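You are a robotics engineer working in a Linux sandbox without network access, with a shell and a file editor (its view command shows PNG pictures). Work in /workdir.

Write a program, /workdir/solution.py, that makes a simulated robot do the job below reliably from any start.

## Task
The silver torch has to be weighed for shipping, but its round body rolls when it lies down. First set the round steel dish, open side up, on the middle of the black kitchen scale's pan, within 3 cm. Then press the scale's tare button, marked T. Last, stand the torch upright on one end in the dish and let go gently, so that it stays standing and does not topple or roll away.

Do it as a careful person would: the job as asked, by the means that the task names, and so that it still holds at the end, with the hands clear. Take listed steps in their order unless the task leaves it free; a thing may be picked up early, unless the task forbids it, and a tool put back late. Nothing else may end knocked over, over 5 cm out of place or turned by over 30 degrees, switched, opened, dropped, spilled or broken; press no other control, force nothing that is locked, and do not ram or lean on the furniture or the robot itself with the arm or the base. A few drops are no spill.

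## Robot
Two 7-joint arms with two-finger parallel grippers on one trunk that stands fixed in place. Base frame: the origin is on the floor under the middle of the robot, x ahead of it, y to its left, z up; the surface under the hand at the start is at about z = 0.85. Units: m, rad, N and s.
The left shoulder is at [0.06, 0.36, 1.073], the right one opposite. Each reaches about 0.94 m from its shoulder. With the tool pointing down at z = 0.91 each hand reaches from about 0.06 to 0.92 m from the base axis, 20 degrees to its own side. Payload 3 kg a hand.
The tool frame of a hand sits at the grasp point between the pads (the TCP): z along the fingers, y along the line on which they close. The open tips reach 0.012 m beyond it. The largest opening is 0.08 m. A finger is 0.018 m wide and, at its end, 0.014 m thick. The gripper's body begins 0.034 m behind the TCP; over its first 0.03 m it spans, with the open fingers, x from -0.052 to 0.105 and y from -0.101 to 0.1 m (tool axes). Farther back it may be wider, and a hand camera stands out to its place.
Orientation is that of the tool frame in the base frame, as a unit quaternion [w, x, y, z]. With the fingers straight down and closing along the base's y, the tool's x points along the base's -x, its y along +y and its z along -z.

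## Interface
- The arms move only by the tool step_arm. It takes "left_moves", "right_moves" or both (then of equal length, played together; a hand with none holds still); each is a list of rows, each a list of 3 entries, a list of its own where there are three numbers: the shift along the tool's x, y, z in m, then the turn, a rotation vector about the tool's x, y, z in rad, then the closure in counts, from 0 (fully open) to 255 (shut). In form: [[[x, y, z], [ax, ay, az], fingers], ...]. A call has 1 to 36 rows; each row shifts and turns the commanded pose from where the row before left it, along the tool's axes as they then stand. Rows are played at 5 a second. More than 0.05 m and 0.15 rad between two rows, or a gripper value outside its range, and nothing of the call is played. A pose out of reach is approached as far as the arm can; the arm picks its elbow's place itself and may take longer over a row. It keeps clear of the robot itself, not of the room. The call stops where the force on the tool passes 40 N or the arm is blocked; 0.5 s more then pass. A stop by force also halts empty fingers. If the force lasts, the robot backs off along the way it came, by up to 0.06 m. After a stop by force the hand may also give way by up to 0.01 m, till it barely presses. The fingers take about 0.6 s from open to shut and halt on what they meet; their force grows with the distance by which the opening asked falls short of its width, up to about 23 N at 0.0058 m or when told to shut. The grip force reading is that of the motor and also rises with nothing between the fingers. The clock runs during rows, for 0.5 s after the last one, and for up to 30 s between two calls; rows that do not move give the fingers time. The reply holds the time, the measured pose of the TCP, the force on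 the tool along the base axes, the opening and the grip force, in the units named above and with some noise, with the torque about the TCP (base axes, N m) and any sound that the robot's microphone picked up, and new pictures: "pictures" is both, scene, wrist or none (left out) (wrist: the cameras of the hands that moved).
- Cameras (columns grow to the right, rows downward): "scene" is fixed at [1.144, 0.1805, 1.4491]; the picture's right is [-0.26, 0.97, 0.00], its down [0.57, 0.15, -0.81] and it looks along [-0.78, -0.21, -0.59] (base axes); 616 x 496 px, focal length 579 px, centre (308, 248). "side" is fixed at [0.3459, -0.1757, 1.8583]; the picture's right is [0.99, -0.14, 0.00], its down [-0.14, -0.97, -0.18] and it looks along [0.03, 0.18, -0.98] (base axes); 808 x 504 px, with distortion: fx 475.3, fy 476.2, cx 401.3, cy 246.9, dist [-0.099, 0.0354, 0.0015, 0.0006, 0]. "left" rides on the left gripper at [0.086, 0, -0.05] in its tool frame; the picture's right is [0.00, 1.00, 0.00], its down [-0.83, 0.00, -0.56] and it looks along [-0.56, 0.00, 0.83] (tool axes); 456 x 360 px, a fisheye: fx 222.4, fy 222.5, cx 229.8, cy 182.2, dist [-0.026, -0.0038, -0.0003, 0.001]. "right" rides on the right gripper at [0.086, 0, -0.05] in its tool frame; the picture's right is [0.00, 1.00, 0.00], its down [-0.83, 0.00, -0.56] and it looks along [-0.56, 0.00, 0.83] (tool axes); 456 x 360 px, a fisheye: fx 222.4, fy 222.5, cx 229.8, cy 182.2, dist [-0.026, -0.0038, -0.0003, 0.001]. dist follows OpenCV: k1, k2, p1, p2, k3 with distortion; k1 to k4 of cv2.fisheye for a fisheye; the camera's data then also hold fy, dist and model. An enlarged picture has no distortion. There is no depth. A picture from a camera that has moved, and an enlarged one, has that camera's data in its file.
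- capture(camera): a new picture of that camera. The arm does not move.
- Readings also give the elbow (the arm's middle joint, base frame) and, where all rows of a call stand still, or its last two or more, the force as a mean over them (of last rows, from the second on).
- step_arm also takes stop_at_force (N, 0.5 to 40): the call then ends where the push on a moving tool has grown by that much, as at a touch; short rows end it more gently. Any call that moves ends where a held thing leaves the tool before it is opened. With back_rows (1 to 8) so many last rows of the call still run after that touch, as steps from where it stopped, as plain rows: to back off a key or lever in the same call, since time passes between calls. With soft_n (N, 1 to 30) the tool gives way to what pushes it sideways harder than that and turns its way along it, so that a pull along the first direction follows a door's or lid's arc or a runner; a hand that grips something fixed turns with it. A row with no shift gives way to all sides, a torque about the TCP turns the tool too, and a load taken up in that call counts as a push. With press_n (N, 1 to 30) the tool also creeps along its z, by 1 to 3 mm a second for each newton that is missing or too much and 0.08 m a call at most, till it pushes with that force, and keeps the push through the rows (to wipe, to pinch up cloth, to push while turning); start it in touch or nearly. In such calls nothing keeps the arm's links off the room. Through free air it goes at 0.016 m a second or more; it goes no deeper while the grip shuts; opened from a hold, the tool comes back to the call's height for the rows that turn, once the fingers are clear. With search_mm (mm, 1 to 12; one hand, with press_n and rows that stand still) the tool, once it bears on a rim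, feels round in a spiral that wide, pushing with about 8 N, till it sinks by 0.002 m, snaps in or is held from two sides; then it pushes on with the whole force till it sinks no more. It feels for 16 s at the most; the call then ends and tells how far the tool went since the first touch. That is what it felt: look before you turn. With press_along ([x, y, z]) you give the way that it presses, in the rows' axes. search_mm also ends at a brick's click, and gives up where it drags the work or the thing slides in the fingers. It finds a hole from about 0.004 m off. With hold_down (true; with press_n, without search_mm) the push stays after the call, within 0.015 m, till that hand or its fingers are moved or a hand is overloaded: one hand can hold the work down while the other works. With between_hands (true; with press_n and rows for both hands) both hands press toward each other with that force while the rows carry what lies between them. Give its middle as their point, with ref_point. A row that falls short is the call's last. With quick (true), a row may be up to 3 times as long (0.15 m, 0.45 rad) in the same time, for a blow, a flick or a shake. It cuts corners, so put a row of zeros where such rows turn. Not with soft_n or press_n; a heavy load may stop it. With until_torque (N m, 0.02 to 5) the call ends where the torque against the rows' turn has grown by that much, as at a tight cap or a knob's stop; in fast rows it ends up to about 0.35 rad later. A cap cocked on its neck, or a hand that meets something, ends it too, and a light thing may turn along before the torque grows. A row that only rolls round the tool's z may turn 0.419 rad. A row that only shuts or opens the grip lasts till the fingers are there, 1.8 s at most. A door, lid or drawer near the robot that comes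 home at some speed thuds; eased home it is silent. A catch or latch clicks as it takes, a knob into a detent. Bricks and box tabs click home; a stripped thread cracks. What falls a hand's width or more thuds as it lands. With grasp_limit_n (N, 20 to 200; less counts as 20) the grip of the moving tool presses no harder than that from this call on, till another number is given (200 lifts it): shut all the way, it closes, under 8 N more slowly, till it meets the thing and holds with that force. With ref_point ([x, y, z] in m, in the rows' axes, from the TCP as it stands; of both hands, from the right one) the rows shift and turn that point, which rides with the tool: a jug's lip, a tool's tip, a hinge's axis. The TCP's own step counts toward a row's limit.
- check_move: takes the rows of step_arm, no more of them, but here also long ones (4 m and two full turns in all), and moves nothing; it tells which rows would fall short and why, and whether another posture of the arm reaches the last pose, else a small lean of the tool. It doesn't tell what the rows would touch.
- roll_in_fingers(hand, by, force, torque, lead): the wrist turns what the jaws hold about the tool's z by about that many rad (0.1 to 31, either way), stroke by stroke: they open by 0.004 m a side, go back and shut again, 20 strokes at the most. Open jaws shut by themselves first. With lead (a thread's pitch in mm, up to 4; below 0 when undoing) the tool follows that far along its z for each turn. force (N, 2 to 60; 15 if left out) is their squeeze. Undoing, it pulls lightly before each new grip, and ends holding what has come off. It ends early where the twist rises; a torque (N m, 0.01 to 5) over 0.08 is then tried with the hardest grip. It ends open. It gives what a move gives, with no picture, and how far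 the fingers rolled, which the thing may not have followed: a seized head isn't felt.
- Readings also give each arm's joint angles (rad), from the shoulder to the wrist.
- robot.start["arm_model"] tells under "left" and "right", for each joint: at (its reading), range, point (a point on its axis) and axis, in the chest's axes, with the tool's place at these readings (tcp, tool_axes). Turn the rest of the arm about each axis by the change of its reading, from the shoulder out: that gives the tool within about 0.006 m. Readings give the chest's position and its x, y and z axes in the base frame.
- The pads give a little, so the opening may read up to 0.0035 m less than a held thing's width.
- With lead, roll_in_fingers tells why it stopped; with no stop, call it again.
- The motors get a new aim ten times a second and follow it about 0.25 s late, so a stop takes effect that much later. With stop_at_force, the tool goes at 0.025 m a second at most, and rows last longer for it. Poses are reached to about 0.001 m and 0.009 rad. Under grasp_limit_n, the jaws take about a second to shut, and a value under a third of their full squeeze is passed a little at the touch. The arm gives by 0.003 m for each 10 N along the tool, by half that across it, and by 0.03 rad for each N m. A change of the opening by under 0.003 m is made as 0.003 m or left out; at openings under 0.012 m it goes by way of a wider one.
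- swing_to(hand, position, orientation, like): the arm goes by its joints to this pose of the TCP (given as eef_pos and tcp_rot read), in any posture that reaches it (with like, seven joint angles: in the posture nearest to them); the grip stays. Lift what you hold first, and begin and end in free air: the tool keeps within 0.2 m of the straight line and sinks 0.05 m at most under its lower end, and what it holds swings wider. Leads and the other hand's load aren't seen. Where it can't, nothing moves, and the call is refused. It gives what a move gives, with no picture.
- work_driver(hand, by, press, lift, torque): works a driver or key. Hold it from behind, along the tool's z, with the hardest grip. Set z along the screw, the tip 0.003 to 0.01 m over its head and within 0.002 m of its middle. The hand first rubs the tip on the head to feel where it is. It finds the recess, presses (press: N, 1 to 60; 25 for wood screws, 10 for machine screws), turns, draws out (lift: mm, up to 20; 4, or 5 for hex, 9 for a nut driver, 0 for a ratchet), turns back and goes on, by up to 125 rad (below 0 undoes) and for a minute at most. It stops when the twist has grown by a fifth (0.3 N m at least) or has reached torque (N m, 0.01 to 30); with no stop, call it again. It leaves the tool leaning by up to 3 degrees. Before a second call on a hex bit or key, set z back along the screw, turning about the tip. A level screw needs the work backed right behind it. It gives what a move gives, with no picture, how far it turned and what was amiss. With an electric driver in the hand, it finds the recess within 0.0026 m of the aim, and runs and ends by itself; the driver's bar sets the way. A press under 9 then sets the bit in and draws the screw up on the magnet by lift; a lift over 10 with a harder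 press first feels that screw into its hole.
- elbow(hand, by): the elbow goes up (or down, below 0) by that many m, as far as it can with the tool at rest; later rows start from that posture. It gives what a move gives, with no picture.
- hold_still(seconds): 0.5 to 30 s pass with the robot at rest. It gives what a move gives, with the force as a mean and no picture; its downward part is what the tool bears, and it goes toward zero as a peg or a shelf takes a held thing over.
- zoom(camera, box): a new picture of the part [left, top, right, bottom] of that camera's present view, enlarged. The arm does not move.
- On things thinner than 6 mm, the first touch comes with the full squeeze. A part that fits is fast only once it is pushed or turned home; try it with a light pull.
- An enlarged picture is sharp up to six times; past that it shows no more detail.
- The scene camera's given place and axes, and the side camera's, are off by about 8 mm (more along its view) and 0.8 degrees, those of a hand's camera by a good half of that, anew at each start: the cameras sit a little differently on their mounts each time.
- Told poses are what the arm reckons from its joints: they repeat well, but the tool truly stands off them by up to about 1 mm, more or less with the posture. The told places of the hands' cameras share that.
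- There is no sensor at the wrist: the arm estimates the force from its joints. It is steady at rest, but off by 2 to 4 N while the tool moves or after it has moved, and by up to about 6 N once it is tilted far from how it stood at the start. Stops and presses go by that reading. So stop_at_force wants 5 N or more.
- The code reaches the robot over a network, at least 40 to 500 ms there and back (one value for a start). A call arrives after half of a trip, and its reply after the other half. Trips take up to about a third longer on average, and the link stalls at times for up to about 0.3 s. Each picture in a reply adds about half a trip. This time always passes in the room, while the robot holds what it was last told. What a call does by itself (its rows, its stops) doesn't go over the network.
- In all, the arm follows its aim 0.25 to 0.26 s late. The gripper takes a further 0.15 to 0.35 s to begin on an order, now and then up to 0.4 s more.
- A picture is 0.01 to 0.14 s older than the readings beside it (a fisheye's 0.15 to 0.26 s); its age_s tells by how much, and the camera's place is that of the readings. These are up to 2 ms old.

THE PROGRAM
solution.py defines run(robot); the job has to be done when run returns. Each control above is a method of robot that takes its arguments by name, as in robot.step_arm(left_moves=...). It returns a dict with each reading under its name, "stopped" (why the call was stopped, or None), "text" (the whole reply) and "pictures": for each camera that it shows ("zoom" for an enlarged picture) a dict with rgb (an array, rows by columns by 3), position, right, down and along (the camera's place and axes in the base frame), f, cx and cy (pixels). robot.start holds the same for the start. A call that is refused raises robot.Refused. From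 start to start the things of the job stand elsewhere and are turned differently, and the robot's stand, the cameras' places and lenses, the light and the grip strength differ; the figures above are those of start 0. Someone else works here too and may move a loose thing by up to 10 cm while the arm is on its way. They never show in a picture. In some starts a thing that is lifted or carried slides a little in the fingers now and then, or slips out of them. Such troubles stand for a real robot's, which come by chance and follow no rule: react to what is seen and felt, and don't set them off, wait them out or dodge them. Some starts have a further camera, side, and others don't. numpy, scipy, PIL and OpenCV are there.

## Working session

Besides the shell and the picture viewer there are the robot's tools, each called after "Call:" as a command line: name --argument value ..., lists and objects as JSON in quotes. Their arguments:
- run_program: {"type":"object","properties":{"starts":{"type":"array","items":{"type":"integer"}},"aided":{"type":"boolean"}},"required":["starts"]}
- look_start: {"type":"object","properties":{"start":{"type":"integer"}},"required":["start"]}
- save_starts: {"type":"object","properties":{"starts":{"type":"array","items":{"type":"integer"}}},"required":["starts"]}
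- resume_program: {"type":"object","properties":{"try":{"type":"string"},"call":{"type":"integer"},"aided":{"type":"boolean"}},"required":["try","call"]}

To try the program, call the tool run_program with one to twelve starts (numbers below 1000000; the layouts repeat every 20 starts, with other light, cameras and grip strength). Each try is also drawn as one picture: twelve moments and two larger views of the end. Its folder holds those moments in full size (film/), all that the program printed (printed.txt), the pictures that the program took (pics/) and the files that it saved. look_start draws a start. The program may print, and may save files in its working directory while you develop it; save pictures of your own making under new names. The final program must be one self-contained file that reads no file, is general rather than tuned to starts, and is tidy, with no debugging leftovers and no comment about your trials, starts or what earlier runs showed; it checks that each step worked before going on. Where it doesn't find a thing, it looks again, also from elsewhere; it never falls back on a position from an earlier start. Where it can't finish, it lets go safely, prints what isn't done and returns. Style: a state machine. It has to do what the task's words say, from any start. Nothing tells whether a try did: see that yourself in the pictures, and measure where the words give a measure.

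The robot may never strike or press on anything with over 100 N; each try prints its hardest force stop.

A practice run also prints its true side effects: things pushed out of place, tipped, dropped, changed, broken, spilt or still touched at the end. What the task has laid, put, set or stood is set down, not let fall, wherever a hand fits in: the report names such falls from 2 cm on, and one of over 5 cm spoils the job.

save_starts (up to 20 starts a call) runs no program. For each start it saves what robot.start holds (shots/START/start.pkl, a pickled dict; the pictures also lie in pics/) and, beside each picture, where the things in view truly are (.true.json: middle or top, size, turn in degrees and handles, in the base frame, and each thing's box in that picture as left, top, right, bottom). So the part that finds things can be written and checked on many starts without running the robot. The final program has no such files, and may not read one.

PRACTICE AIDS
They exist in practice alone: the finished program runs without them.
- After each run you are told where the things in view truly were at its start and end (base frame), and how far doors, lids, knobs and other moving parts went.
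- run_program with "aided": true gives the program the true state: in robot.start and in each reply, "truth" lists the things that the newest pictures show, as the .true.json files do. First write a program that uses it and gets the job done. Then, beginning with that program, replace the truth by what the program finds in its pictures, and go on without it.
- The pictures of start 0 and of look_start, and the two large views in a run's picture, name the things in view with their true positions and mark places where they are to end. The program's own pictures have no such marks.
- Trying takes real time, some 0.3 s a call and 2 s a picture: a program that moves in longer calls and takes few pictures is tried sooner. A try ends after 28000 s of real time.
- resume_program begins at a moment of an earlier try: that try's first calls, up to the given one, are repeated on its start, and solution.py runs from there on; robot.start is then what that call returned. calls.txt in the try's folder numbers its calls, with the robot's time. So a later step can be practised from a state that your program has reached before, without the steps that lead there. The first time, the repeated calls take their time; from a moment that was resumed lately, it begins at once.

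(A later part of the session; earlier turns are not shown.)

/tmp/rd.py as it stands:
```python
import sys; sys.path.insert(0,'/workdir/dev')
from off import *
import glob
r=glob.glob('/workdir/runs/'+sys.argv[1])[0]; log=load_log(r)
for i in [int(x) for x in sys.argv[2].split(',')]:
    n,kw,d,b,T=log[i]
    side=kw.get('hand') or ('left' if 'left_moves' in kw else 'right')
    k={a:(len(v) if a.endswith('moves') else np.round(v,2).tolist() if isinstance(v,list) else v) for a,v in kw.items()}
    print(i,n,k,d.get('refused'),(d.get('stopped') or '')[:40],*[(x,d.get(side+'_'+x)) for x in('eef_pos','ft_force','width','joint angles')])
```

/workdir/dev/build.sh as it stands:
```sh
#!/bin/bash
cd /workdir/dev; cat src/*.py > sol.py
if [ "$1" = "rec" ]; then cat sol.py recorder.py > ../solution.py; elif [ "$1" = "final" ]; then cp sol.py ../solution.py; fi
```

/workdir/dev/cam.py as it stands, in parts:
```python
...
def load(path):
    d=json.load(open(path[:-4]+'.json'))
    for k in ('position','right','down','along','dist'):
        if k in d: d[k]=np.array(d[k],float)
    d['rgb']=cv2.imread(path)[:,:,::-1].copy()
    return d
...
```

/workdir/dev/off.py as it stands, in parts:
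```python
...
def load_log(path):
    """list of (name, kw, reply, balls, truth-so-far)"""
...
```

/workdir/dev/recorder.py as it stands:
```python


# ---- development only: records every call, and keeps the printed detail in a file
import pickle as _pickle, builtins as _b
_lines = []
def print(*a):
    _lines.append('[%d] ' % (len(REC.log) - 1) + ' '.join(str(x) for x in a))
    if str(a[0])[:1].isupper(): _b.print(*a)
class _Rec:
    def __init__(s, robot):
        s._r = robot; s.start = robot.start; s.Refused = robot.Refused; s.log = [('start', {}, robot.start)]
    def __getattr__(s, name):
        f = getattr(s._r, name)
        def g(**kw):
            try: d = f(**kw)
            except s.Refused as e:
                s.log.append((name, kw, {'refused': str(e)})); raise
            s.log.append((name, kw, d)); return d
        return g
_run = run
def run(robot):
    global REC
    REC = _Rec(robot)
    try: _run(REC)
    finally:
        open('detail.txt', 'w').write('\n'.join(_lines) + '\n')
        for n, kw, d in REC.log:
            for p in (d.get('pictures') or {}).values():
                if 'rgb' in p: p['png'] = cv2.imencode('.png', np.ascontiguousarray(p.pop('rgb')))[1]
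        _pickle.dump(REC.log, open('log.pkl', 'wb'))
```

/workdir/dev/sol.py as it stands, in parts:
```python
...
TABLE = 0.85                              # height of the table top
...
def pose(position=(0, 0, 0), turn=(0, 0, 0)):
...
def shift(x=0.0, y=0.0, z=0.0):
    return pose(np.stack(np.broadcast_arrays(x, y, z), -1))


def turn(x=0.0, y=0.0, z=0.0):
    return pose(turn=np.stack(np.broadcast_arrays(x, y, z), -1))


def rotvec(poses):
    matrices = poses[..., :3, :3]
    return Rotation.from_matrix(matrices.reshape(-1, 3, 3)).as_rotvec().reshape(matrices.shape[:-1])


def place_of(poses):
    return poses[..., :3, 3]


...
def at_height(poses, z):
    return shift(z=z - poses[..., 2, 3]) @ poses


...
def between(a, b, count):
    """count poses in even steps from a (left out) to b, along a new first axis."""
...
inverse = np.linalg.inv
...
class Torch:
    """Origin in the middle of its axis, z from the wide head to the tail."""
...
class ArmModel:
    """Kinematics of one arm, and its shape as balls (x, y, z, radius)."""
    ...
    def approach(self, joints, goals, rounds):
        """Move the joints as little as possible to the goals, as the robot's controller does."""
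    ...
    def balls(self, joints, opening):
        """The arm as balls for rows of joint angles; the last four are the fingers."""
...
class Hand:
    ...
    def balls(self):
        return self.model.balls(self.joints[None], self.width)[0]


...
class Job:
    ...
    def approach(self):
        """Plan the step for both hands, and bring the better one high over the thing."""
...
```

```bash
cd /workdir/dev; for s in 56 53; do echo == $s; sed 's/np.float64//g' ../runs/012_start$s/detail.txt | grep -v -e "fit scale" -e "fit dish" -e "-- " -e glyphs | cut -c1-190 | awk '/press/{p=1} p' | awk '!/loose/ || $4>0.45' | awk '!/fit torch/ || $4>0.2' | head -75; done
```

```text
== 56
[69] press 0.8814 True
[79] fit torch 0.45 [ 0.376 -0.285  0.869] 1.61
[80] fit torch 0.5 [ 0.376 -0.285  0.869] 1.61
[81] plan [(72.2), (26.8)] [ 0.  -0.6  0.1  2.4  0.1  1.5 -2.5] [-0.001  0.     0.013] [(0.39, 0.2, 0.95, -18), (0.39, 0.2, 1.04, -18), (0.64, 0.21, 1.01, -18)]
[85] fit torch 0.49 [ 0.383 -0.283  0.869] 1.61
[88] fit torch 0.44 [ 0.383 -0.283  0.869] 1.61
[91] Setback in carry: the right hand fell short of its goal
[104] fit torch 0.5 [ 0.377 -0.283  0.869] 1.61
[105] fit torch 0.49 [ 0.377 -0.284  0.869] 1.61
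[106] fit torch 0.23 [0.389 0.535 0.869] 1.61
[107] fit torch 0.37 [0.355 0.488 0.869] 1.61
[111] plan [(46.0), (26.9)] [ 0.  -0.6  0.1  2.4  0.1  1.5 -2.5] [-0.001  0.     0.013] [(0.39, 0.2, 0.95, -18), (0.39, 0.2, 1.04, -18), (0.64, 0.21, 1.01, -18)]
[115] fit torch 0.51 [ 0.383 -0.281  0.869] 1.61
[118] fit torch 0.43 [ 0.383 -0.281  0.869] 1.61
[121] Setback in carry: the right hand fell short of its goal
[122] Setback in recover: the right hand fell short of its goal
[123] Setback in recover: the right hand fell short of its goal
[124] Setback in recover: the right hand fell short of its goal
[125] Setback in recover: the right hand fell short of its goal
[127] Setback in recover: the right hand fell short of its goal
[129] Setback in recover: the right hand fell short of its goal
[131] Setback in recover: stopped in row 3 (right hand): the held thing left the tool; the commanded pose is now the measured one
[143] fit torch 0.53 [0.395 0.2   0.932] 0.0
[144] plan [(46.0), (962.6)] [ 0.2 -0.6  0.2  2.4  0.1  1.3  0.2] [0.    0.    0.064] [(0.52, 0.21, 1.01, -4), (0.64, 0.21, 1.01, -4), (0.64, 0.21, 1.01, -4)]
[148] fit torch 0.4 [0.393 0.201 0.932] 0.0
[151] fit torch 0.48 [0.393 0.201 0.932] 0.0
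[155] held 0.56 0.44 [-0.0002  0.0002  0.0629] [-0.01 -0.03 -0.  ]
[157] held 0.54 0.48 [-0.0023  0.0004  0.0632] [ 0.   -0.04 -0.  ]
[159] held 0.53 0.47 [-0.0009  0.0001  0.0624] [ 0.    0.03 -0.  ]
[159] touch 0.0013 0.002
[170] fit torch 0.63 [0.643 0.209 0.964] 0.0
[171] plan [(47.7), (691.5)] [ 0.1  0.1  0.1  1.7 -0.   1.3  0.2] [0.    0.    0.064] [(0.52, 0.13, 1.02, -3), (0.4, 0.2, 1.02, -1), (0.4, 0.2, 0.98, -1)]
[175] fit torch 0.45 [0.639 0.209 0.964] 0.0
[178] fit torch 0.57 [0.639 0.209 0.964] 0.0
[181] Setback in carry: stopped in row 12 (left hand): the held thing left the tool; the commanded pose is now the measured one
[192] fit torch 0.51 [0.42  0.186 0.932] 0.0
[193] plan [(78.4), (79.3)] [-0.2  0.2  0.2  1.6  0.3  1.4 -0.3] [0.057 0.033 0.031] [(0.65, 0.19, 0.97, 39), (0.63, 0.18, 0.97, 31), (0.63, 0.18, 0.89, 31)]
[204] held 0.58 0.3 [-0.0019 -0.0551  0.0528] [-0.02  0.03  0.  ]
[206] held 0.62 0.55 [-0.0045 -0.0572  0.056 ] [0.01 0.02 0.06]
[208] held 0.63 0.53 [-0.0008 -0.0522  0.0503] [-0.02 -0.02 -0.05]
[208] touch -0.0007 0.011
[219] fit torch 0.53 [0.42  0.186 0.932] 0.0
[220] plan [(64.9), (65.2)] [ 0.3 -0.1  0.2  2.   0.   1.3 -2.1] [-0.104 -0.056  0.033] []
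[229] press 0.8813 True
[239] fit torch 0.52 [0.42  0.186 0.932] 0.0
[240] plan [(46.0), (368.7)] [ 0.2 -0.5  0.2  2.4  0.1  1.3  0.2] [0.    0.    0.064] [(0.52, 0.11, 1.01, -5), (0.63, 0.18, 1.01, -8), (0.63, 0.18, 1.01, -8)]
[244] fit torch 0.42 [0.42  0.186 0.932] 0.0
[247] fit torch 0.48 [0.42  0.186 0.932] 0.0
[251] held 0.55 0.37 [0.0006 0.0004 0.0621] [-0.   -0.01  0.  ]
[253] held 0.55 0.51 [0.0013 0.0004 0.062 ] [ 0.    0.01 -0.  ]
[255] held 0.53 0.51 [0.0012 0.0005 0.0616] [-0.01  0.01 -0.  ]
[255] touch 0.0012 0.009
[266] fit torch 0.63 [0.632 0.18  0.964] 0.0
[267] Done: the dish is on the pan, the scale is tared and the torch stands in the dish.
== 53
[46] press 0.8814 True
[56] fit torch 0.61 [ 0.466 -0.224  0.869] 1.61
[57] plan [(44.7), (43.4)] [ 0.2 -0.4  0.3  2.2 -0.1  1.3  1.7] [-0.001  0.     0.021] [(0.43, 0.17, 0.96, -31), (0.43, 0.17, 1.05, -31), (0.69, 0.11, 1.01, -31)]
[61] fit torch 0.4 [ 0.468 -0.223  0.869] 1.61
[64] fit torch 0.43 [ 0.468 -0.223  0.869] 1.61
[67] Setback in carry: stopped in row 5 (right hand): the held thing left the tool; the commanded pose is now the measured one
[78] fit torch 0.64 [ 0.452 -0.219  0.869] 1.61
[79] plan [(27.4), (26.1)] [ 0.3 -0.4  0.1  2.3 -0.1  1.3  1.6] [-0.001  0.     0.013] [(0.44, 0.22, 0.92, -32), (0.44, 0.22, 1.01, -32), (0.69, 0.11, 1.01, -32)]
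[83] fit torch 0.41 [ 0.453 -0.219  0.869] 1.61
[86] fit torch 0.47 [ 0.454 -0.219  0.869] 1.61
[91] held 0.85 0.71 [-0.0142  0.001   0.003 ] [-0.    0.01  0.  ]
[93] held 0.93 0.88 [-0.0133  0.0017  0.0029] [ 0.   -0.01 -0.  ]
[95] held 0.93 0.92 [-0.0136  0.0014  0.003 ] [-0. -0. -0.]
[95] touch 0.0004 0.006
[106] fit torch 0.5 [0.696 0.116 0.964] 0.0
[107] plan [(48.0), (381.4)] [ 0.4  0.4 -0.   1.3  0.   1.4  0.2] [0.    0.    0.064] [(0.52, -0.02, 1.01, -50), (0.45, -0.22, 1.01, -68), (0.45, -0.22, 0.98, -68)]
[111] fit torch 0.35 [0.69  0.116 0.964] 0.0
[114] Setback in close_in: the torch was not found
[123] fit torch 0.57 [0.697 0.115 0.964] 0.0
[124] plan [(48.0), (378.8)] [ 0.3  0.4  0.1  1.3 -0.1  1.4  0.3] [0.    0.    0.064] [(0.53, -0.02, 1.01, -53), (0.45, -0.22, 1.01, -73), (0.45, -0.22, 0.98, -73)]
[128] fit torch 0.31 [0.64  0.099 0.964] 0.0
[128] Setback in close_in: the torch was not found
[136] fit torch 0.54 [0.696 0.115 0.964] 0.0
[137] plan [(48.0), (372.2)] [ 0.3  0.4  0.1  1.3 -0.   1.4  0.3] [0.    0.    0.064] [(0.53, -0.02, 1.02, -55), (0.45, -0.22, 1.02, -77), (0.45, -0.22, 0.98, -77)]
[141] fit torch 0.29 [0.691 0.116 0.964] 0.0
[141] Setback in close_in: the torch was not found
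[149] fit torch 0.56 [0.696 0.115 0.964] 0.0
[150] plan [(48.0), (366.7)] [ 0.3  0.4  0.1  1.3 -0.   1.4  0.3] [0.    0.    0.064] [(0.53, -0.02, 1.02, -55), (0.45, -0.22, 1.02, -77), (0.45, -0.22, 0.98, -77)]
[154] fit torch 0.28 [0.64  0.132 0.964] 0.0
[154] Setback in close_in: the torch was not found
[162] fit torch 0.52 [0.696 0.115 0.964] 0.0
[163] plan [(48.0), (370.0)] [ 0.3  0.4  0.1  1.3 -0.   1.4  0.3] [0.    0.    0.064] [(0.53, -0.02, 1.02, -55), (0.45, -0.22, 1.02, -77), (0.45, -0.22, 0.98, -77)]
[167] fit torch 0.33 [0.637 0.103 0.964] 0.0
[167] Setback in close_in: the torch was not found
[175] fit torch 0.57 [0.697 0.114 0.964] 0.0
[176] plan [(48.0), (369.4)] [ 0.3  0.4  0.1  1.3 -0.1  1.4  0.3] [0.    0.    0.064] [(0.53, -0.02, 1.01, -53), (0.45, -0.22, 1.01, -73), (0.45, -0.22, 0.98, -73)]
[180] fit torch 0.3 [0.64  0.097 0.964] 0.0
[180] Setback in close_in: the torch was not found
[188] fit torch 0.52 [0.696 0.115 0.964] 0.0
[189] plan [(48.0), (368.9)] [ 0.4  0.4 -0.   1.3  0.   1.4  0.2] [0.    0.    0.064] [(0.52, -0.02, 1.01, -50), (0.45, -0.22, 1.01, -68), (0.45, -0.22, 0.98, -68)]
[193] fit torch 0.31 [0.69  0.116 0.964] 0.0
[196] fit torch 0.46 [0.69  0.116 0.964] 0.0
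[200] held 0.47 0.4 [-0.0009 -0.0003  0.0682] [-0.   -0.02 -0.  ]
[202] held 0.43 0.37 [-0.0014 -0.0005  0.0674] [-0.   -0.02 -0.  ]
[204] held 0.33 0.19 [-0.0006 -0.0007  0.0674] [ 0.01 -0.08  0.  ]
[204] touch 0.0 0.008
[215] fit torch 0.5 [ 0.453 -0.22   0.932] 0.0
[216] fit torch 0.53 [ 0.453 -0.22   0.932] 0.0
[217] plan [(78.2), (79.2)] [ 0.   0.3  0.2  1.5  0.3  1.4 -0. ] [0.028 0.06  0.031] [(0.7, 0.09, 0.97, 20), (0.68, 0.08, 0.97, 21), (0.68, 0.08, 0.89, 21)]
[227] Setback in carry: stopped in row 5 (left hand): the held thing left the tool; the commanded pose is now the measured one
[238] fit torch 0.52 [ 0.453 -0.22   0.932] 0.0
[239] plan [(78.3), (79.2)] [-0.   0.4  0.2  1.3  0.2  1.5 -0.2] [0.037 0.054 0.031] [(0.69, 0.1, 0.97, 14), (0.68, 0.08, 0.97, 10), (0.68, 0.08, 0.89, 10)]
[249] Setback in carry: stopped in row 4 (left hand): the held thing left the tool; the commanded pose is now the measured one
[252] Not done: dish on the pan, tare, torch standing in the dish
```

```bash
cd /workdir/dev; python /tmp/rd.py 012_start56 91,92,93,121,122,123,124,131; cat > /tmp/t.py <<'EOF'
import sys; sys.path.insert(0,'/workdir/dev')
from off import *
log=load_log('/workdir/runs/012_start56')
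for i in (91,122):
    n,kw,d,b,T=log[i]; print(d['text'][:900].replace('\n',' | ')); 
    M=ArmModel(log[0][2],'right'); print(M.balls(np.array([d['right_joint angles']]),0.03)[0][:10].round(2))
    print(ArmModel(log[0][2],'left').balls(np.array([[d['left_joint angles'] for n,kw,d,b,T in log[:i+1] if 'left_joint angles' in d][-1]]),0.03)[0][:10].round(2))
EOF
python /tmp/t.py; ls ../runs/012_start56/film; grep -l check_move ../runs/*/calls.txt
```

```text
91 step_arm {'right_moves': 34} None  ('eef_pos', [0.3886, 0.2014, 1.0347]) ('ft_force', [0.7, -1.0, -3.4]) ('width', 0.0294) ('joint angles', [1.159, 0.435, 0.178, 1.773, -1.251, 1.421, -0.948])
92 step_arm {'right_moves': 33} None  ('eef_pos', [0.3926, -0.2894, 0.8861]) ('ft_force', [-1.4, -0.1, -1.4]) ('width', 0.0293) ('joint angles', [0.077, -0.178, 0.108, 2.805, 0.201, 0.679, -2.56])
93 step_arm {'right_moves': 24, 'stop_at_force': 5} None stopped in row 13 (right hand): the forc ('eef_pos', [0.3926, -0.29, 0.8715]) ('ft_force', [0.2, -0.1, -1.3]) ('width', 0.0293) ('joint angles', [0.08, -0.127, 0.105, 2.805, 0.208, 0.634, -2.573])
121 step_arm {'right_moves': 34} None  ('eef_pos', [0.3873, 0.2009, 1.0315]) ('ft_force', [0.0, -0.9, -3.3]) ('width', 0.0293) ('joint angles', [1.159, 0.433, 0.176, 1.778, -1.246, 1.41, -0.948])
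122 step_arm {'right_moves': 33} None  ('eef_pos', [0.3874, 0.2008, 1.0315]) ('ft_force', [0.2, -0.8, -3.1]) ('width', 0.0293) ('joint angles', [1.157, 0.433, 0.178, 1.778, -1.244, 1.408, -0.948])
123 step_arm {'right_moves': 34} None  ('eef_pos', [0.3874, 0.2008, 1.0315]) ('ft_force', [0.1, -0.7, -3.3]) ('width', 0.0293) ('joint angles', [1.157, 0.433, 0.178, 1.778, -1.244, 1.408, -0.948])
124 step_arm {'right_moves': 35} None  ('eef_pos', [0.3874, 0.2008, 1.0315]) ('ft_force', [0.1, -0.8, -3.3]) ('width', 0.0293) ('joint angles', [1.157, 0.433, 0.178, 1.778, -1.244, 1.408, -0.948])
131 step_arm {'right_moves': 3} None stopped in row 3 (right hand): the held  ('eef_pos', [0.4456, 0.1892, 1.0212]) ('ft_force', [-1.3, 1.0, -0.4]) ('width', 0.0) ('joint angles', [1.087, 0.463, 0.14, 1.761, -1.295, 1.316, -0.96])
time_s: 159.2 | left_eef_pos: [0.3498, 0.5, 1.2] | left_tcp_rot: [0.001, 0.001, 1.0, -0.001] | left_ft_force: [0.2, 0.0, -0.2] | left_ft_torque: [0.08, 0.1, -0.02] | left_width: 0.08 | left_grasp_force: 0.2 | left_joint angles: [-0.197, -0.77, -0.178, 2.414, -0.122, 1.489, -0.318] | left_elbow: [-0.1012, 0.343, 1.3571] | right_eef_pos: [0.3886, 0.2014, 1.0347] | right_tcp_rot: [0.086, 0.829, -0.133, 0.537] | right_ft_force: [0.7, -1.0, -3.4] | right_ft_torque: [0.0, -0.21, -0.27] | right_width: 0.0294 | right_grasp_force: 36.2 | right_joint angles: [1.159, 0.435, 0.178, 1.773, -1.251, 1.421, -0.948] | right_elbow: [0.129, -0.1651, 1.3249] | right hand out of reach, approached as far as the arm can: row 33 (row 33: the arm would meet the other arm; short by 0.009 m and 0.14 rad) | right joints allow a turn about the tool's z of: [2.967, -2.618] | chest position: [-0.0001, -0.0002, 1.073] | chest axes: [[1.0, 0.0, 0.0], [0.0, 1.
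[[ 0.06 -0.36  1.07  0.1 ]
 [ 0.09 -0.3   1.22  0.08]
 [ 0.11 -0.24  1.36  0.08]
 [ 0.13 -0.16  1.33  0.1 ]
 [ 0.16 -0.07  1.35  0.08]
 [ 0.17  0.    1.3   0.06]
 [ 0.15  0.04  1.21  0.04]
 [ 0.15  0.08  1.15  0.04]
 [ 0.17  0.15  1.11  0.05]
 [ 0.21  0.19  1.17  0.06]]
[[ 0.06  0.36  1.07  0.1 ]
 [-0.05  0.34  1.19  0.08]
 [-0.16  0.32  1.3   0.08]
 [-0.1   0.34  1.36  0.1 ]
 [-0.04  0.37  1.43  0.08]
 [ 0.05  0.4   1.43  0.06]
 [ 0.14  0.37  1.42  0.04]
 [ 0.22  0.37  1.41  0.04]
 [ 0.29  0.4   1.41  0.05]
 [ 0.27  0.47  1.41  0.06]]
time_s: 226.2 | left_eef_pos: [0.3499, 0.5, 1.1997] | left_tcp_rot: [0.0, -0.001, 1.0, -0.001] | left_ft_force: [-0.6, -0.7, -1.1] | left_ft_torque: [0.14, 0.1, 0.15] | left_width: 0.08 | left_grasp_force: 0.1 | left_joint angles: [-0.195, -0.768, -0.18, 2.412, -0.122, 1.491, -0.312] | left_elbow: [-0.1009, 0.343, 1.3569] | right_eef_pos: [0.3874, 0.2008, 1.0315] | right_tcp_rot: [0.086, 0.832, -0.132, 0.533] | right_ft_force: [0.2, -0.8, -3.1] | right_ft_torque: [0.15, -0.22, -0.1] | right_width: 0.0293 | right_grasp_force: 36.3 | right_joint angles: [1.157, 0.433, 0.178, 1.778, -1.244, 1.408, -0.948] | right_elbow: [0.1289, -0.165, 1.3261] | right hand out of reach, approached as far as the arm can: row 1 (row 1: the arm would meet the other arm; short by 0.003 m and 0.035 rad) | right joints allow a turn about the tool's z of: [2.967, -2.618] | chest position: [-0.0001, -0.0002, 1.073] | chest axes: [[1.0, 0.0, 0.0], [0.0, 
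[[ 0.06 -0.36  1.07  0.1 ]
 [ 0.09 -0.3   1.22  0.08]
 [ 0.11 -0.24  1.36  0.08]
 [ 0.13 -0.17  1.33  0.1 ]
 [ 0.16 -0.07  1.35  0.08]
 [ 0.17  0.    1.3   0.06]
 [ 0.15  0.04  1.21  0.04]
 [ 0.15  0.08  1.15  0.04]
 [ 0.17  0.15  1.11  0.05]
 [ 0.21  0.18  1.17  0.06]]
[[ 0.06  0.36  1.07  0.1 ]
 [-0.05  0.34  1.19  0.08]
 [-0.16  0.32  1.3   0.08]
 [-0.1   0.34  1.36  0.1 ]
 [-0.04  0.37  1.43  0.08]
 [ 0.05  0.4   1.43  0.06]
 [ 0.14  0.37  1.42  0.04]
 [ 0.22  0.37  1.41  0.04]
 [ 0.29  0.4   1.41  0.05]
 [ 0.27  0.47  1.41  0.06]]
00_0s.png
01_26s.png
02_43s.png
03_70s.png
04_93s.png
05_119s.png
06_150s.png
07_192s.png
08_242s.png
09_306s.png
10_365s.png
11_451s.png
../runs/005_start14/calls.txt
../runs/005_start7/calls.txt
```

View /workdir/runs/012_start56/film.png

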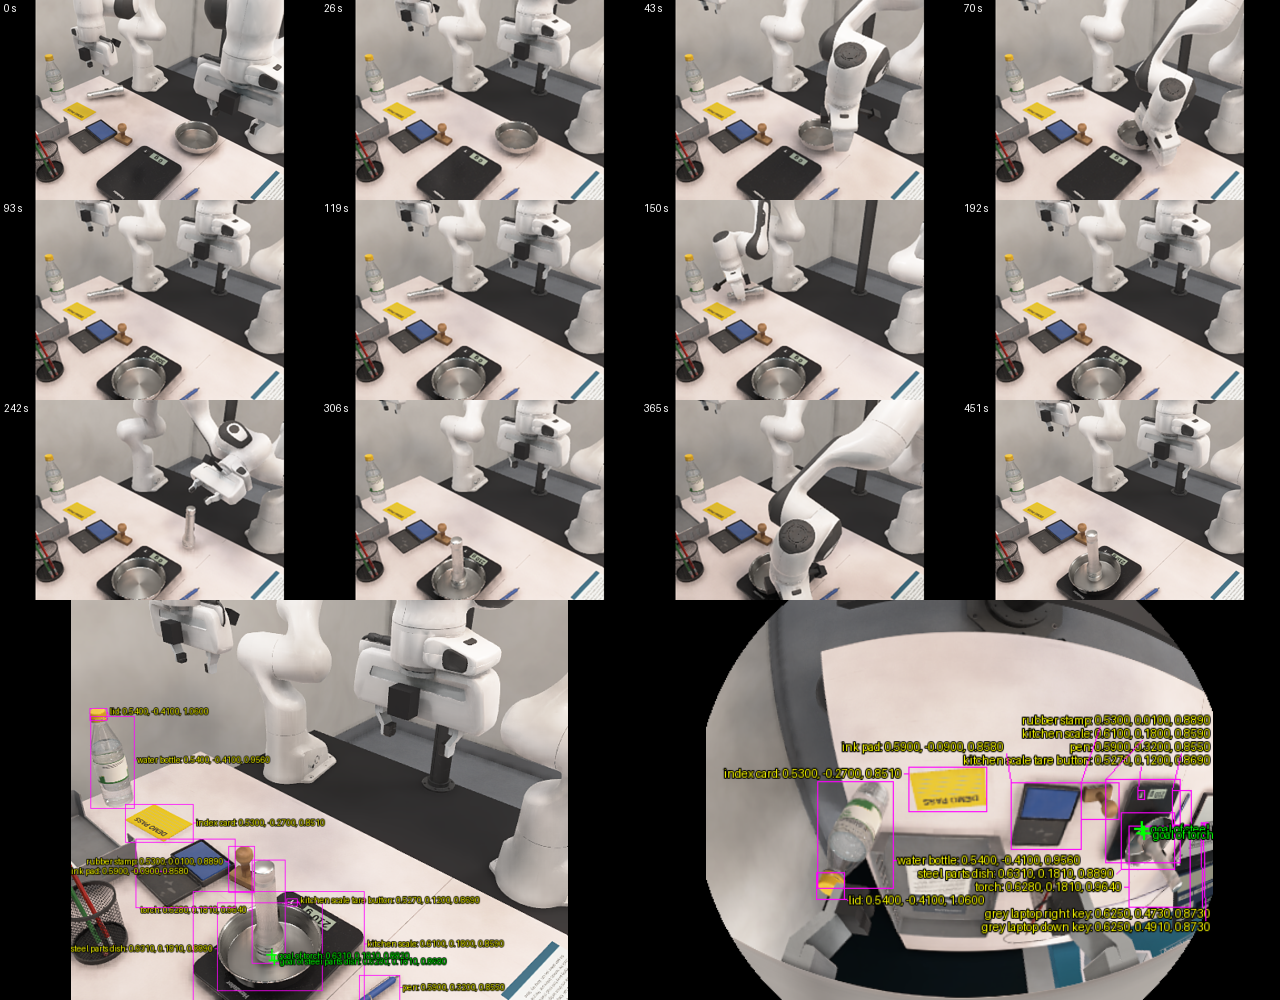

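```bash
cd /workdir/dev; cat > /tmp/t.py <<'EOF'
import sys; sys.path.insert(0,'/workdir/dev')
import pickle
seen=set()
for r in ('005_start14','005_start7'):
    for n,kw,d in pickle.load(open('/workdir/runs/%s/log.pkl'%r,'rb')):
        if n=='check_move':
            t=d.get('text',str(d))
            if t[:60] not in seen and len(seen)<7: seen.add(t[:60]); print(list(d), {k:len(v) for k,v in kw.items()}, t[:500].replace('\n',' | '))
EOF
python /tmp/t.py
```

```text
Traceback (most recent call last):
  File "/tmp/t.py", line 5, in <module>
    for n,kw,d in pickle.load(open('/workdir/runs/%s/log.pkl'%r,'rb')):
                              ~~~~^^^^^^^^^^^^^^^^^^^^^^^^^^^^^^^^^^^
FileNotFoundError: [Errno 2] No such file or directory: '/workdir/runs/005_start14/log.pkl'
```

```bash
cd /workdir/runs; ls 005_start14 005_start7; grep -c check_move 005_start*/calls.txt; cut -c1-420 005_start7/printed.txt | head -30
```

```text
005_start14:
calls.txt
film
film.png
pics
printed.txt
solution.py

005_start7:
calls.txt
film
film.png
pics
printed.txt
solution.py
005_start14/calls.txt:1
005_start7/calls.txt:1
right go [ 0.45 -0.3   1.15] err [0.0002 0.0002 0.0002] [-0.002 -0.004 -0.002] F [0.1, -0.4, 0.1] w 0.08 stop None q [0.222, -0.522, -0.059, 2.384, -0.03, 1.276, 0.178]
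left go [0.389 0.201 0.961] err [-0.001   0.0001  0.0003] [-0.001  -0.0023 -0.0017] F [-0.5, 2.4, -0.1] w 0.039 stop None q [0.271, -0.428, 0.119, 2.85, 0.562, 0.674, -0.054]
   truth steel parts dish ([0.359, 0.132, 0.871], 89.0, 0, [0.85, 0.892])
left go [0.359  0.2104 0.919 ] err [ 0.0002  0.0001 -0.    ] [-0.001  -0.0043 -0.0013] F [0.3, 2.0, 0.5] w 0.039 stop None q [0.328, -0.398, 0.103, 2.96, 0.668, 0.539, -0.145]
left go [0.359 0.198 0.881] err [ 0.0005  0.     -0.0001] [-0.001   0.0076 -0.0032] F [0.2, 1.9, -0.3] w 0.039 stop None q [0.419, -0.222, 0.089, 2.93, 0.834, 0.405, -0.262]
left fingers 255 0.0047 26.1 [1.0, 1.7, 0.9] [-0.33, 0.16, 0.12] None
   truth steel parts dish ([0.359, 0.13, 0.871], 89.0, 1, [0.849, 0.894])
left go [0.359 0.198 0.921] err [-0.0006  0.0003 -0.0008] [-0.0151 -0.0003 -0.002 ] F [-0.3, 0.4, -4.1] w 0.0046 stop None q [0.342, -0.387, 0.133, 2.948, 0.656, 0.534, -0.093]
   truth steel parts dish ([0.358, 0.131, 0.908], 89.0, 3, [0.883, 0.933])
left go [0.628 0.197 0.921] err [ 0.001  -0.0011  0.0001] [ 0.0132 -0.0013  0.0043] F [0.3, 2.5, -4.1] w 0.0047 stop None q [0.216, 0.307, 0.007, 2.096, 0.487, 0.724, -0.145]
   truth steel parts dish ([0.628, 0.128, 0.91], 89.0, 1, [0.887, 0.934])
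left go [0.628 0.197 0.894] err [-0.0003  0.0005  0.0057] [ 0.0132  0.0013 -0.0043] F [-0.9, 2.1, -2.5] w 0.0046 stop stopped in row 14 (left hand): the force on the tool changed by as much as was asked; the commanded pose now lies on the row's line, as far along as the tool got q [0.211, 0.344, 0.016, 2.103, 0.508, 0.686, -0.168]
   truth steel parts dish ([0.627, 0.129, 0.89], 89.0, 1, [0.867, 0.912])
left fingers 130 0.0396 0.0 [-0.1, 1.3, -0.2] [0.12, 0.04, -0.32] None
left go [0.6275 0.2125 0.9467] err [ 0.0001 -0.0001  0.0001] [-0.001   0.0026  0.0036] F [0.1, 1.3, -2.2] w 0.0396 stop None q [0.204, 0.251, -0.012, 2.098, 0.445, 0.784, -0.126]
left go [0.527 0.07  0.969] err [0.     0.0007 0.0001] [ 0.002 -0.002 -0.004] F [0.3, 1.0, -1.1] w 0.0 stop None q [0.497, 0.129, 0.058, 2.187, -0.01, 0.822, 0.569]
   truth steel parts dish ([0.627, 0.129, 0.889], 89.0, 0, [0.868, 0.91])
left go [0.527 0.07  0.893] err [-0.0003 -0.0009  0.0005] [-0.004  0.     0.006] F [0.4, 1.4, 0.1] w 0.0 stop None q [0.501, 0.271, 0.058, 2.22, -0.031, 0.654, 0.576]
left go [0.527 0.07  0.874] err [ 0.0004 -0.0007  0.0094] [ 0.004 -0.002 -0.002] F [0.6, 2.5, -0.4] w 0.0 stop stopped in row 12 (left hand): the force on the tool changed by as much as was asked; the commanded pose now lies on the row's line, as far along as the tool got q [0.497, 0.29, 0.059, 2.225, -0.023, 0.623, 0.574]
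.0], [0.0, 1.0, 0.0], [0.0, 0.0, 1.0]]
stopped in row 12 (left hand): the force on the tool changed by as much as was asked; the commanded pose now lies on the row's line, as far along as the tool got
{'name': 'kitchen scale tare button', 'centre': [0.527, 0.07, 0.869], 'handles': [[0.527, 0.07, 0.871]], 'moves': 'slides', 'axis': [0.0, 0.0, -1.0], 'now': -0.0, 'shut_open': [0.0, 0.002]}
left go [0.547 0.1   0.969] err [-0.0003 -0.0005  0.0003] [-0.004 -0.002 -0.002] F [-0.5, 2.7, 0.1] w 0.0 stop None q [0.452, 0.138, 0.04, 2.173, -0.014, 0.831, 0.503]
left go [0.5  0.48 1.15] err [0.0011 0.     0.0003] [ 0.0079 -0.0023  0.0072] F [0.7, 1.0, 0.3] w 0.0 stop None q [0.187, -0.346, -0.4, 2.201, -0.134, 1.271, -1.206]
right go [ 0.342 -0.072  1.072] err [-0.0011 -0.0005 -0.0008] [0.007  0.0017 0.0022] F [-0.8, -0.4, -0.6] w 0.061 stop None q [0.288, -0.496, 0.471, 2.513, 0.246, 1.096, 1.286]
right go [ 0.342 -0.072  0.952] err [0.0007 0.0004 0.001 ] [-0.0056 -0.0005  0.0035] F [1.0, 0.0, -0.1] w 0.061 stop None q [0.131, -0.309, 0.695, 2.674, 0.291, 0.726, 1.963]
   truth torch ([0.342, -0.072, 0.872], -79.0, 0, [0.85, 0.894])
right go [ 0.3397 -0.0602  0.909 ] err [-0.0001 -0.0002 -0.0002] [ 0.0015 -0.0013 -0.0021] F [-0.3, -0.3, -1.0] w 0.061 stop None q [0.08, -0.15, 0.768, 2.684, 0.192, 0.578, 2.058]
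right go [ 0.3397 -0.0602  0.869 ] err [ 0.0002 -0.0008 -0.0001] [ 0.0031 -0.0025 -0.0021] F [0.5, 0.2, 0.9] w 0.061 stop None q [-0.822, -0.072, 1.672, 2.695, 0.168, 0.449, 2.075]
right fingers 255 0.0294 26.0 [0.7, 0.5, 0.9] [-0.13, -0.09, 0.06] None
```

```bash
cd /workdir/dev; ./build.sh; cat sol.py > ../solution.py; cat >> ../solution.py <<'EOF'

def run(robot):
    import pickle
    w,x,y,z=robot.start['right_tcp_rot']; H=pose(robot.start['right_eef_pos'],Rotation.from_quat((x,y,z,w)).as_rotvec())
    grip=shift(x=-0.001,z=0.013)@turn(y=-np.pi/2)@turn(x=np.pi)@turn(y=-0.14)
    T=shift(0.383,-0.283,TABLE)@turn(z=np.radians(147+180))@Torch.LYING
    out=[]
    for k,(sx,sy,f) in enumerate([(sx,sy,f) for f in (-18,-40,10) for sx in (0.36,0.39,0.43) for sy in (0.05,0.12,0.2,0.28)]):
        f=np.radians(f)
        way=[T,at_height(T,0.95),shift(sx,sy,0.95)@turn(z=f)@turn(y=np.pi/2),shift(sx,sy,1.04)@turn(z=f),shift(0.64,0.21,1.01)@turn(z=f),shift(0.64,0.21,0.964)@turn(z=f)]
        path=[H]
        for g in way: path+=list(between(path[-1],g@grip,4))
        steps=inverse(np.array(path[:-1]))@path[1:]
        d=robot.check_move(right_moves=[[place_of(s).tolist(),rotvec(s).tolist(),0] for s in steps])
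        if k==0: print(list(d))
        if k in(0,6): print(d['text'])
        out.append((sx,sy,f,path,d))
    pickle.dump(out,open('cm.pkl','wb'))
EOF
```

```text
(no output)
```

Call:
resume_program --try "012_start56" --call 83 --aided true

```text
start 56: the program ran to its end; ended at 146 s after 36 calls; force stops 0; side effects: none; picture: runs/013_start56/film.png
truly, at the start (base frame, m): steel parts dish middle [0.365, 0.21, 0.871], turned 128.0 degrees; kitchen scale pan top [0.628, 0.181, 0.868], turned -87.0 degrees; kitchen scale tare button middle [0.527, 0.12, 0.869], slid to -0.0 (shut 0.0, open 0.002); torch middle [0.379, -0.283, 0.872], turned 147.0 degrees; parts dish top [0.365, 0.21, 0.864], turned 128.0 degrees; ink pad middle [0.59, -0.09, 0.858], turned -94.0 degrees; rubber stamp middle [0.53, 0.01, 0.889], turned -82.0 degrees; index card middle [0.53, -0.27, 0.851], turned -85.0 degrees; lid middle [0.54, -0.41, 1.06], turned -70.0 degrees; grey laptop right key middle [0.625, 0.473, 0.873], slid to -0.0 (shut 0.0, open 0.002); water bottle middle [0.54, -0.41, 0.956], turned -70.0 degrees; grey laptop down key middle [0.625, 0.491, 0.873], slid to -0.0 (shut 0.0, open 0.002); grey laptop end key middle [0.643, 0.473, 0.873], slid to -0.0 (shut 0.0, open 0.002); grey laptop up key middle [0.624, 0.509, 0.873], slid to -0.0 (shut 0.0, open 0.002); pen middle [0.59, 0.32, 0.855], turned -10.0 degrees; grey laptop pgdn key middle [0.66, 0.473, 0.873], slid to -0.0 (shut 0.0, open 0.002)
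truly, at the end (base frame, m): steel parts dish middle [0.642, 0.208, 0.889], turned 135.0 degrees; kitchen scale pan top [0.628, 0.181, 0.868], turned -87.0 degrees; kitchen scale tare button middle [0.527, 0.12, 0.869], slid to -0.0 (shut 0.0, open 0.002); torch middle [0.379, -0.283, 0.872], turned 147.0 degrees; parts dish top [0.642, 0.208, 0.882], turned 135.0 degrees; lid middle [0.54, -0.41, 1.06], turned -70.0 degrees; water bottle middle [0.54, -0.41, 0.956], turned -70.0 degrees; index card middle [0.53, -0.27, 0.851], turned -85.0 degrees; demo flyer middle [0.385, 0.57, 0.85], its own corners [[0.301, 0.473, 0.85], [0.448, 0.458, 0.85], [0.47, 0.667, 0.85], [0.323, 0.682, 0.85]], 100% lying open; ink pad middle [0.59, -0.09, 0.858], turned -94.0 degrees; grey laptop up key middle [0.624, 0.509, 0.873], slid to -0.0 (shut 0.0, open 0.002); grey laptop down key middle [0.625, 0.491, 0.873], slid to -0.0 (shut 0.0, open 0.002); grey laptop left key middle [0.624, 0.526, 0.873], slid to -0.0 (shut 0.0, open 0.002); grey laptop right key middle [0.625, 0.473, 0.873], slid to -0.0 (shut 0.0, open 0.002); grey laptop ctrl key middle [0.624, 0.544, 0.873], slid to -0.0 (shut 0.0, open 0.002); rubber stamp middle [0.53, 0.01, 0.889], turned -82.0 degrees
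truly, parts that move: kitchen scale tare button slides from 0 (shut) to 2 (open) mm: -0 at the start, -0 to 1.5 on the way, -0 at the end; grey laptop right key slides from 0 (shut) to 2 (open) mm: -0 at the start, -0 to -0 on the way, -0 at the end; grey laptop down key slides from 0 (shut) to 2 (open) mm: -0 at the start, -0 to -0 on the way, -0 at the end; grey laptop end key slides from 0 (shut) to 2 (open) mm: -0 at the start, -0 to -0 on the way, -0 at the end; grey laptop up key slides from 0 (shut) to 2 (open) mm: -0 at the start, -0 to -0 on the way, -0 at the end; grey laptop pgdn key slides from 0 (shut) to 2 (open) mm: -0 at the start, -0 to -0 on the way, -0 at the end; grey laptop shift key slides from 0 (shut) to 2 (open) mm: -0 at the start, -0 to -0 on the way, -0 at the end; grey laptop pgup key slides from 0 (shut) to 2 (open) mm: -0 at the start, -0 to -0 on the way, -0 at the end
['stopped', 'text', 'every row is in reach', 'truth', 'pictures']
every row is in reach
right hand would fall short: row 16, 17 (row 16: the arm would meet the other arm; short by 0.017 m and 0.279 rad; another posture of the arm reaches the last pose)
```

```bash
cd /workdir/dev; cat > /tmp/t.py <<'EOF'
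import sys; sys.path.insert(0,'/workdir/dev')
from off import *
log=load_log('/workdir/runs/012_start56'); M=ArmModel(log[0][2],'right'); q0=np.array(log[83][2]['right_joint angles'])
for sx,sy,f,path,d in pickle.load(open('/workdir/runs/013_start56/cm.pkl','rb')):
    q=q0[None]; best=(9,)
    for k,p in enumerate(path[1:]):
        for pp in between(path[k],p,3): q,e=M.approach(q,pp[None],3)
        b=M.balls(q,0.03)[0]; g=np.hypot(np.hypot(b[:,0]-0.06,b[:,1]-0.36),np.maximum(b[:,2]-1.073,0))-b[:,3]
        best=min(best,(round(g.min(),3),k+1,int(g.argmin())))
    print(sx,sy,round(np.degrees(f)),best,[k for k in d if k not in('stopped','text','truth','pictures')],d['text'][27:120])
EOF
python /tmp/t.py | sed 's/np.float64//g'
```

```text
0.36 0.05 -18 ((0.189), 17, 31) ['every row is in reach'] 
0.36 0.12 -18 ((0.129), 16, 31) ['right hand would fall short'] : row 16 (row 16: the arm would meet the other arm; short by 0.009 m and 0.14 rad; another po
0.36 0.2 -18 ((0.06), 16, 31) ['right hand would fall short'] : row 16, 17, 18 (row 16: the arm would meet the other arm; short by 0.026 m and 0.401 rad; a
0.36 0.28 -18 ((0.02), 16, 31) ['right hand would fall short'] : row 15, 16, 17 (row 15: the arm would meet the other arm; short by 0.012 m and 0.192 rad; a
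0.39 0.05 -18 ((0.203), 17, 31) ['every row is in reach'] 
0.39 0.12 -18 ((0.142), 16, 31) ['every row is in reach'] 
0.39 0.2 -18 ((0.081), 16, 31) ['right hand would fall short'] : row 16, 17 (row 16: the arm would meet the other arm; short by 0.017 m and 0.279 rad; anoth
0.39 0.28 -18 ((0.049), 16, 31) ['right hand would fall short'] : row 15, 16, 17 (row 15: the arm would meet the other arm; short by 0.004 m and 0.07 rad; an
0.43 0.05 -18 ((0.223), 16, 31) ['every row is in reach'] 
0.43 0.12 -18 ((0.166), 16, 31) ['every row is in reach'] 
0.43 0.2 -18 ((0.113), 16, 31) ['every row is in reach'] 
0.43 0.28 -18 ((0.089), 16, 31) ['every row is in reach'] 
0.36 0.05 -40 ((0.141), 16, 31) ['right hand would fall short'] : row 20, 21, 22, 23, 24 (row 20: the arm is stretched; short by 0.017 m and 0.0 rad; no clea
0.36 0.12 -40 ((0.091), 16, 31) ['right hand would fall short'] : row 16, 20, 21, 22, 23, 24 (row 16: the arm would meet the other arm; short by 0.012 m and 
0.36 0.2 -40 ((0.064), 16, 31) ['right hand would fall short'] : row 15, 16, 17, 18, 20, 21, 22, 23, 24 (row 15: the arm would meet the other arm; short by 
0.36 0.28 -40 ((0.02), 16, 8) ['right hand would fall short'] : row 15, 16, 17, 18, 20, 21, 22, 23, 24 (row 15: the arm would meet the other arm; short by 
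0.39 0.05 -40 ((0.16), 16, 31) ['right hand would fall short'] : row 20, 21, 22, 23, 24 (row 20: the arm is stretched; short by 0.017 m and 0.0 rad; no clea
0.39 0.12 -40 ((0.116), 16, 31) ['right hand would fall short'] : row 20, 21, 22, 23, 24 (row 20: the arm is stretched; short by 0.02 m and 0.0 rad; no clear
0.39 0.2 -40 ((0.094), 16, 31) ['right hand would fall short'] : row 16, 17, 20, 21, 22, 23, 24 (row 16: the arm would meet the other arm; short by 0.024 m 
0.39 0.28 -40 ((0.049), 16, 8) ['right hand would fall short'] : row 15, 16, 17, 20, 21, 22, 23, 24 (row 15: the arm would meet the other arm; short by 0.00
0.43 0.05 -40 ((0.19), 16, 31) ['right hand would fall short'] : row 20, 21, 22, 23, 24 (row 20: the arm is stretched; short by 0.017 m and 0.0 rad; no clea
0.43 0.12 -40 ((0.152), 16, 31) ['right hand would fall short'] : row 20, 21, 22, 23, 24 (row 20: the arm is stretched; short by 0.019 m and 0.0 rad; no clea
0.43 0.2 -40 ((0.126), 16, 8) ['right hand would fall short'] : row 20, 21, 22, 23, 24 (row 20: the arm is stretched; short by 0.027 m and 0.0 rad; no clea
0.43 0.28 -40 ((0.088), 16, 8) ['right hand would fall short'] : row 16, 19, 20, 21, 22, 23, 24 (row 16: the arm is stretched; short by 0.006 m and 0.07 rad
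0.36 0.05 10 ((0.288), 17, 31) ['every row is in reach'] 
0.36 0.12 10 ((0.232), 16, 29) ['every row is in reach'] 
0.36 0.2 10 ((0.162), 16, 31) ['every row is in reach'] 
0.36 0.28 10 ((0.087), 16, 31) ['right hand would fall short'] : row 16, 17 (row 16: the arm would meet the other arm; short by 0.025 m and 0.384 rad; anoth
0.39 0.05 10 ((0.297), 18, 31) ['every row is in reach'] 
0.39 0.12 10 ((0.247), 16, 31) ['every row is in reach'] 
0.39 0.2 10 ((0.172), 16, 31) ['every row is in reach'] 
0.39 0.28 10 ((0.103), 16, 31) ['right hand would fall short'] : row 16 (row 16: the arm would meet the other arm; short by 0.015 m and 0.244 rad; another p
0.43 0.05 10 ((0.31), 18, 31) ['every row is in reach'] 
0.43 0.12 10 ((0.261), 16, 31) ['every row is in reach'] 
0.43 0.2 10 ((0.191), 16, 31) ['every row is in reach'] 
0.43 0.28 10 ((0.129), 16, 31) ['every row is in reach'] 
```

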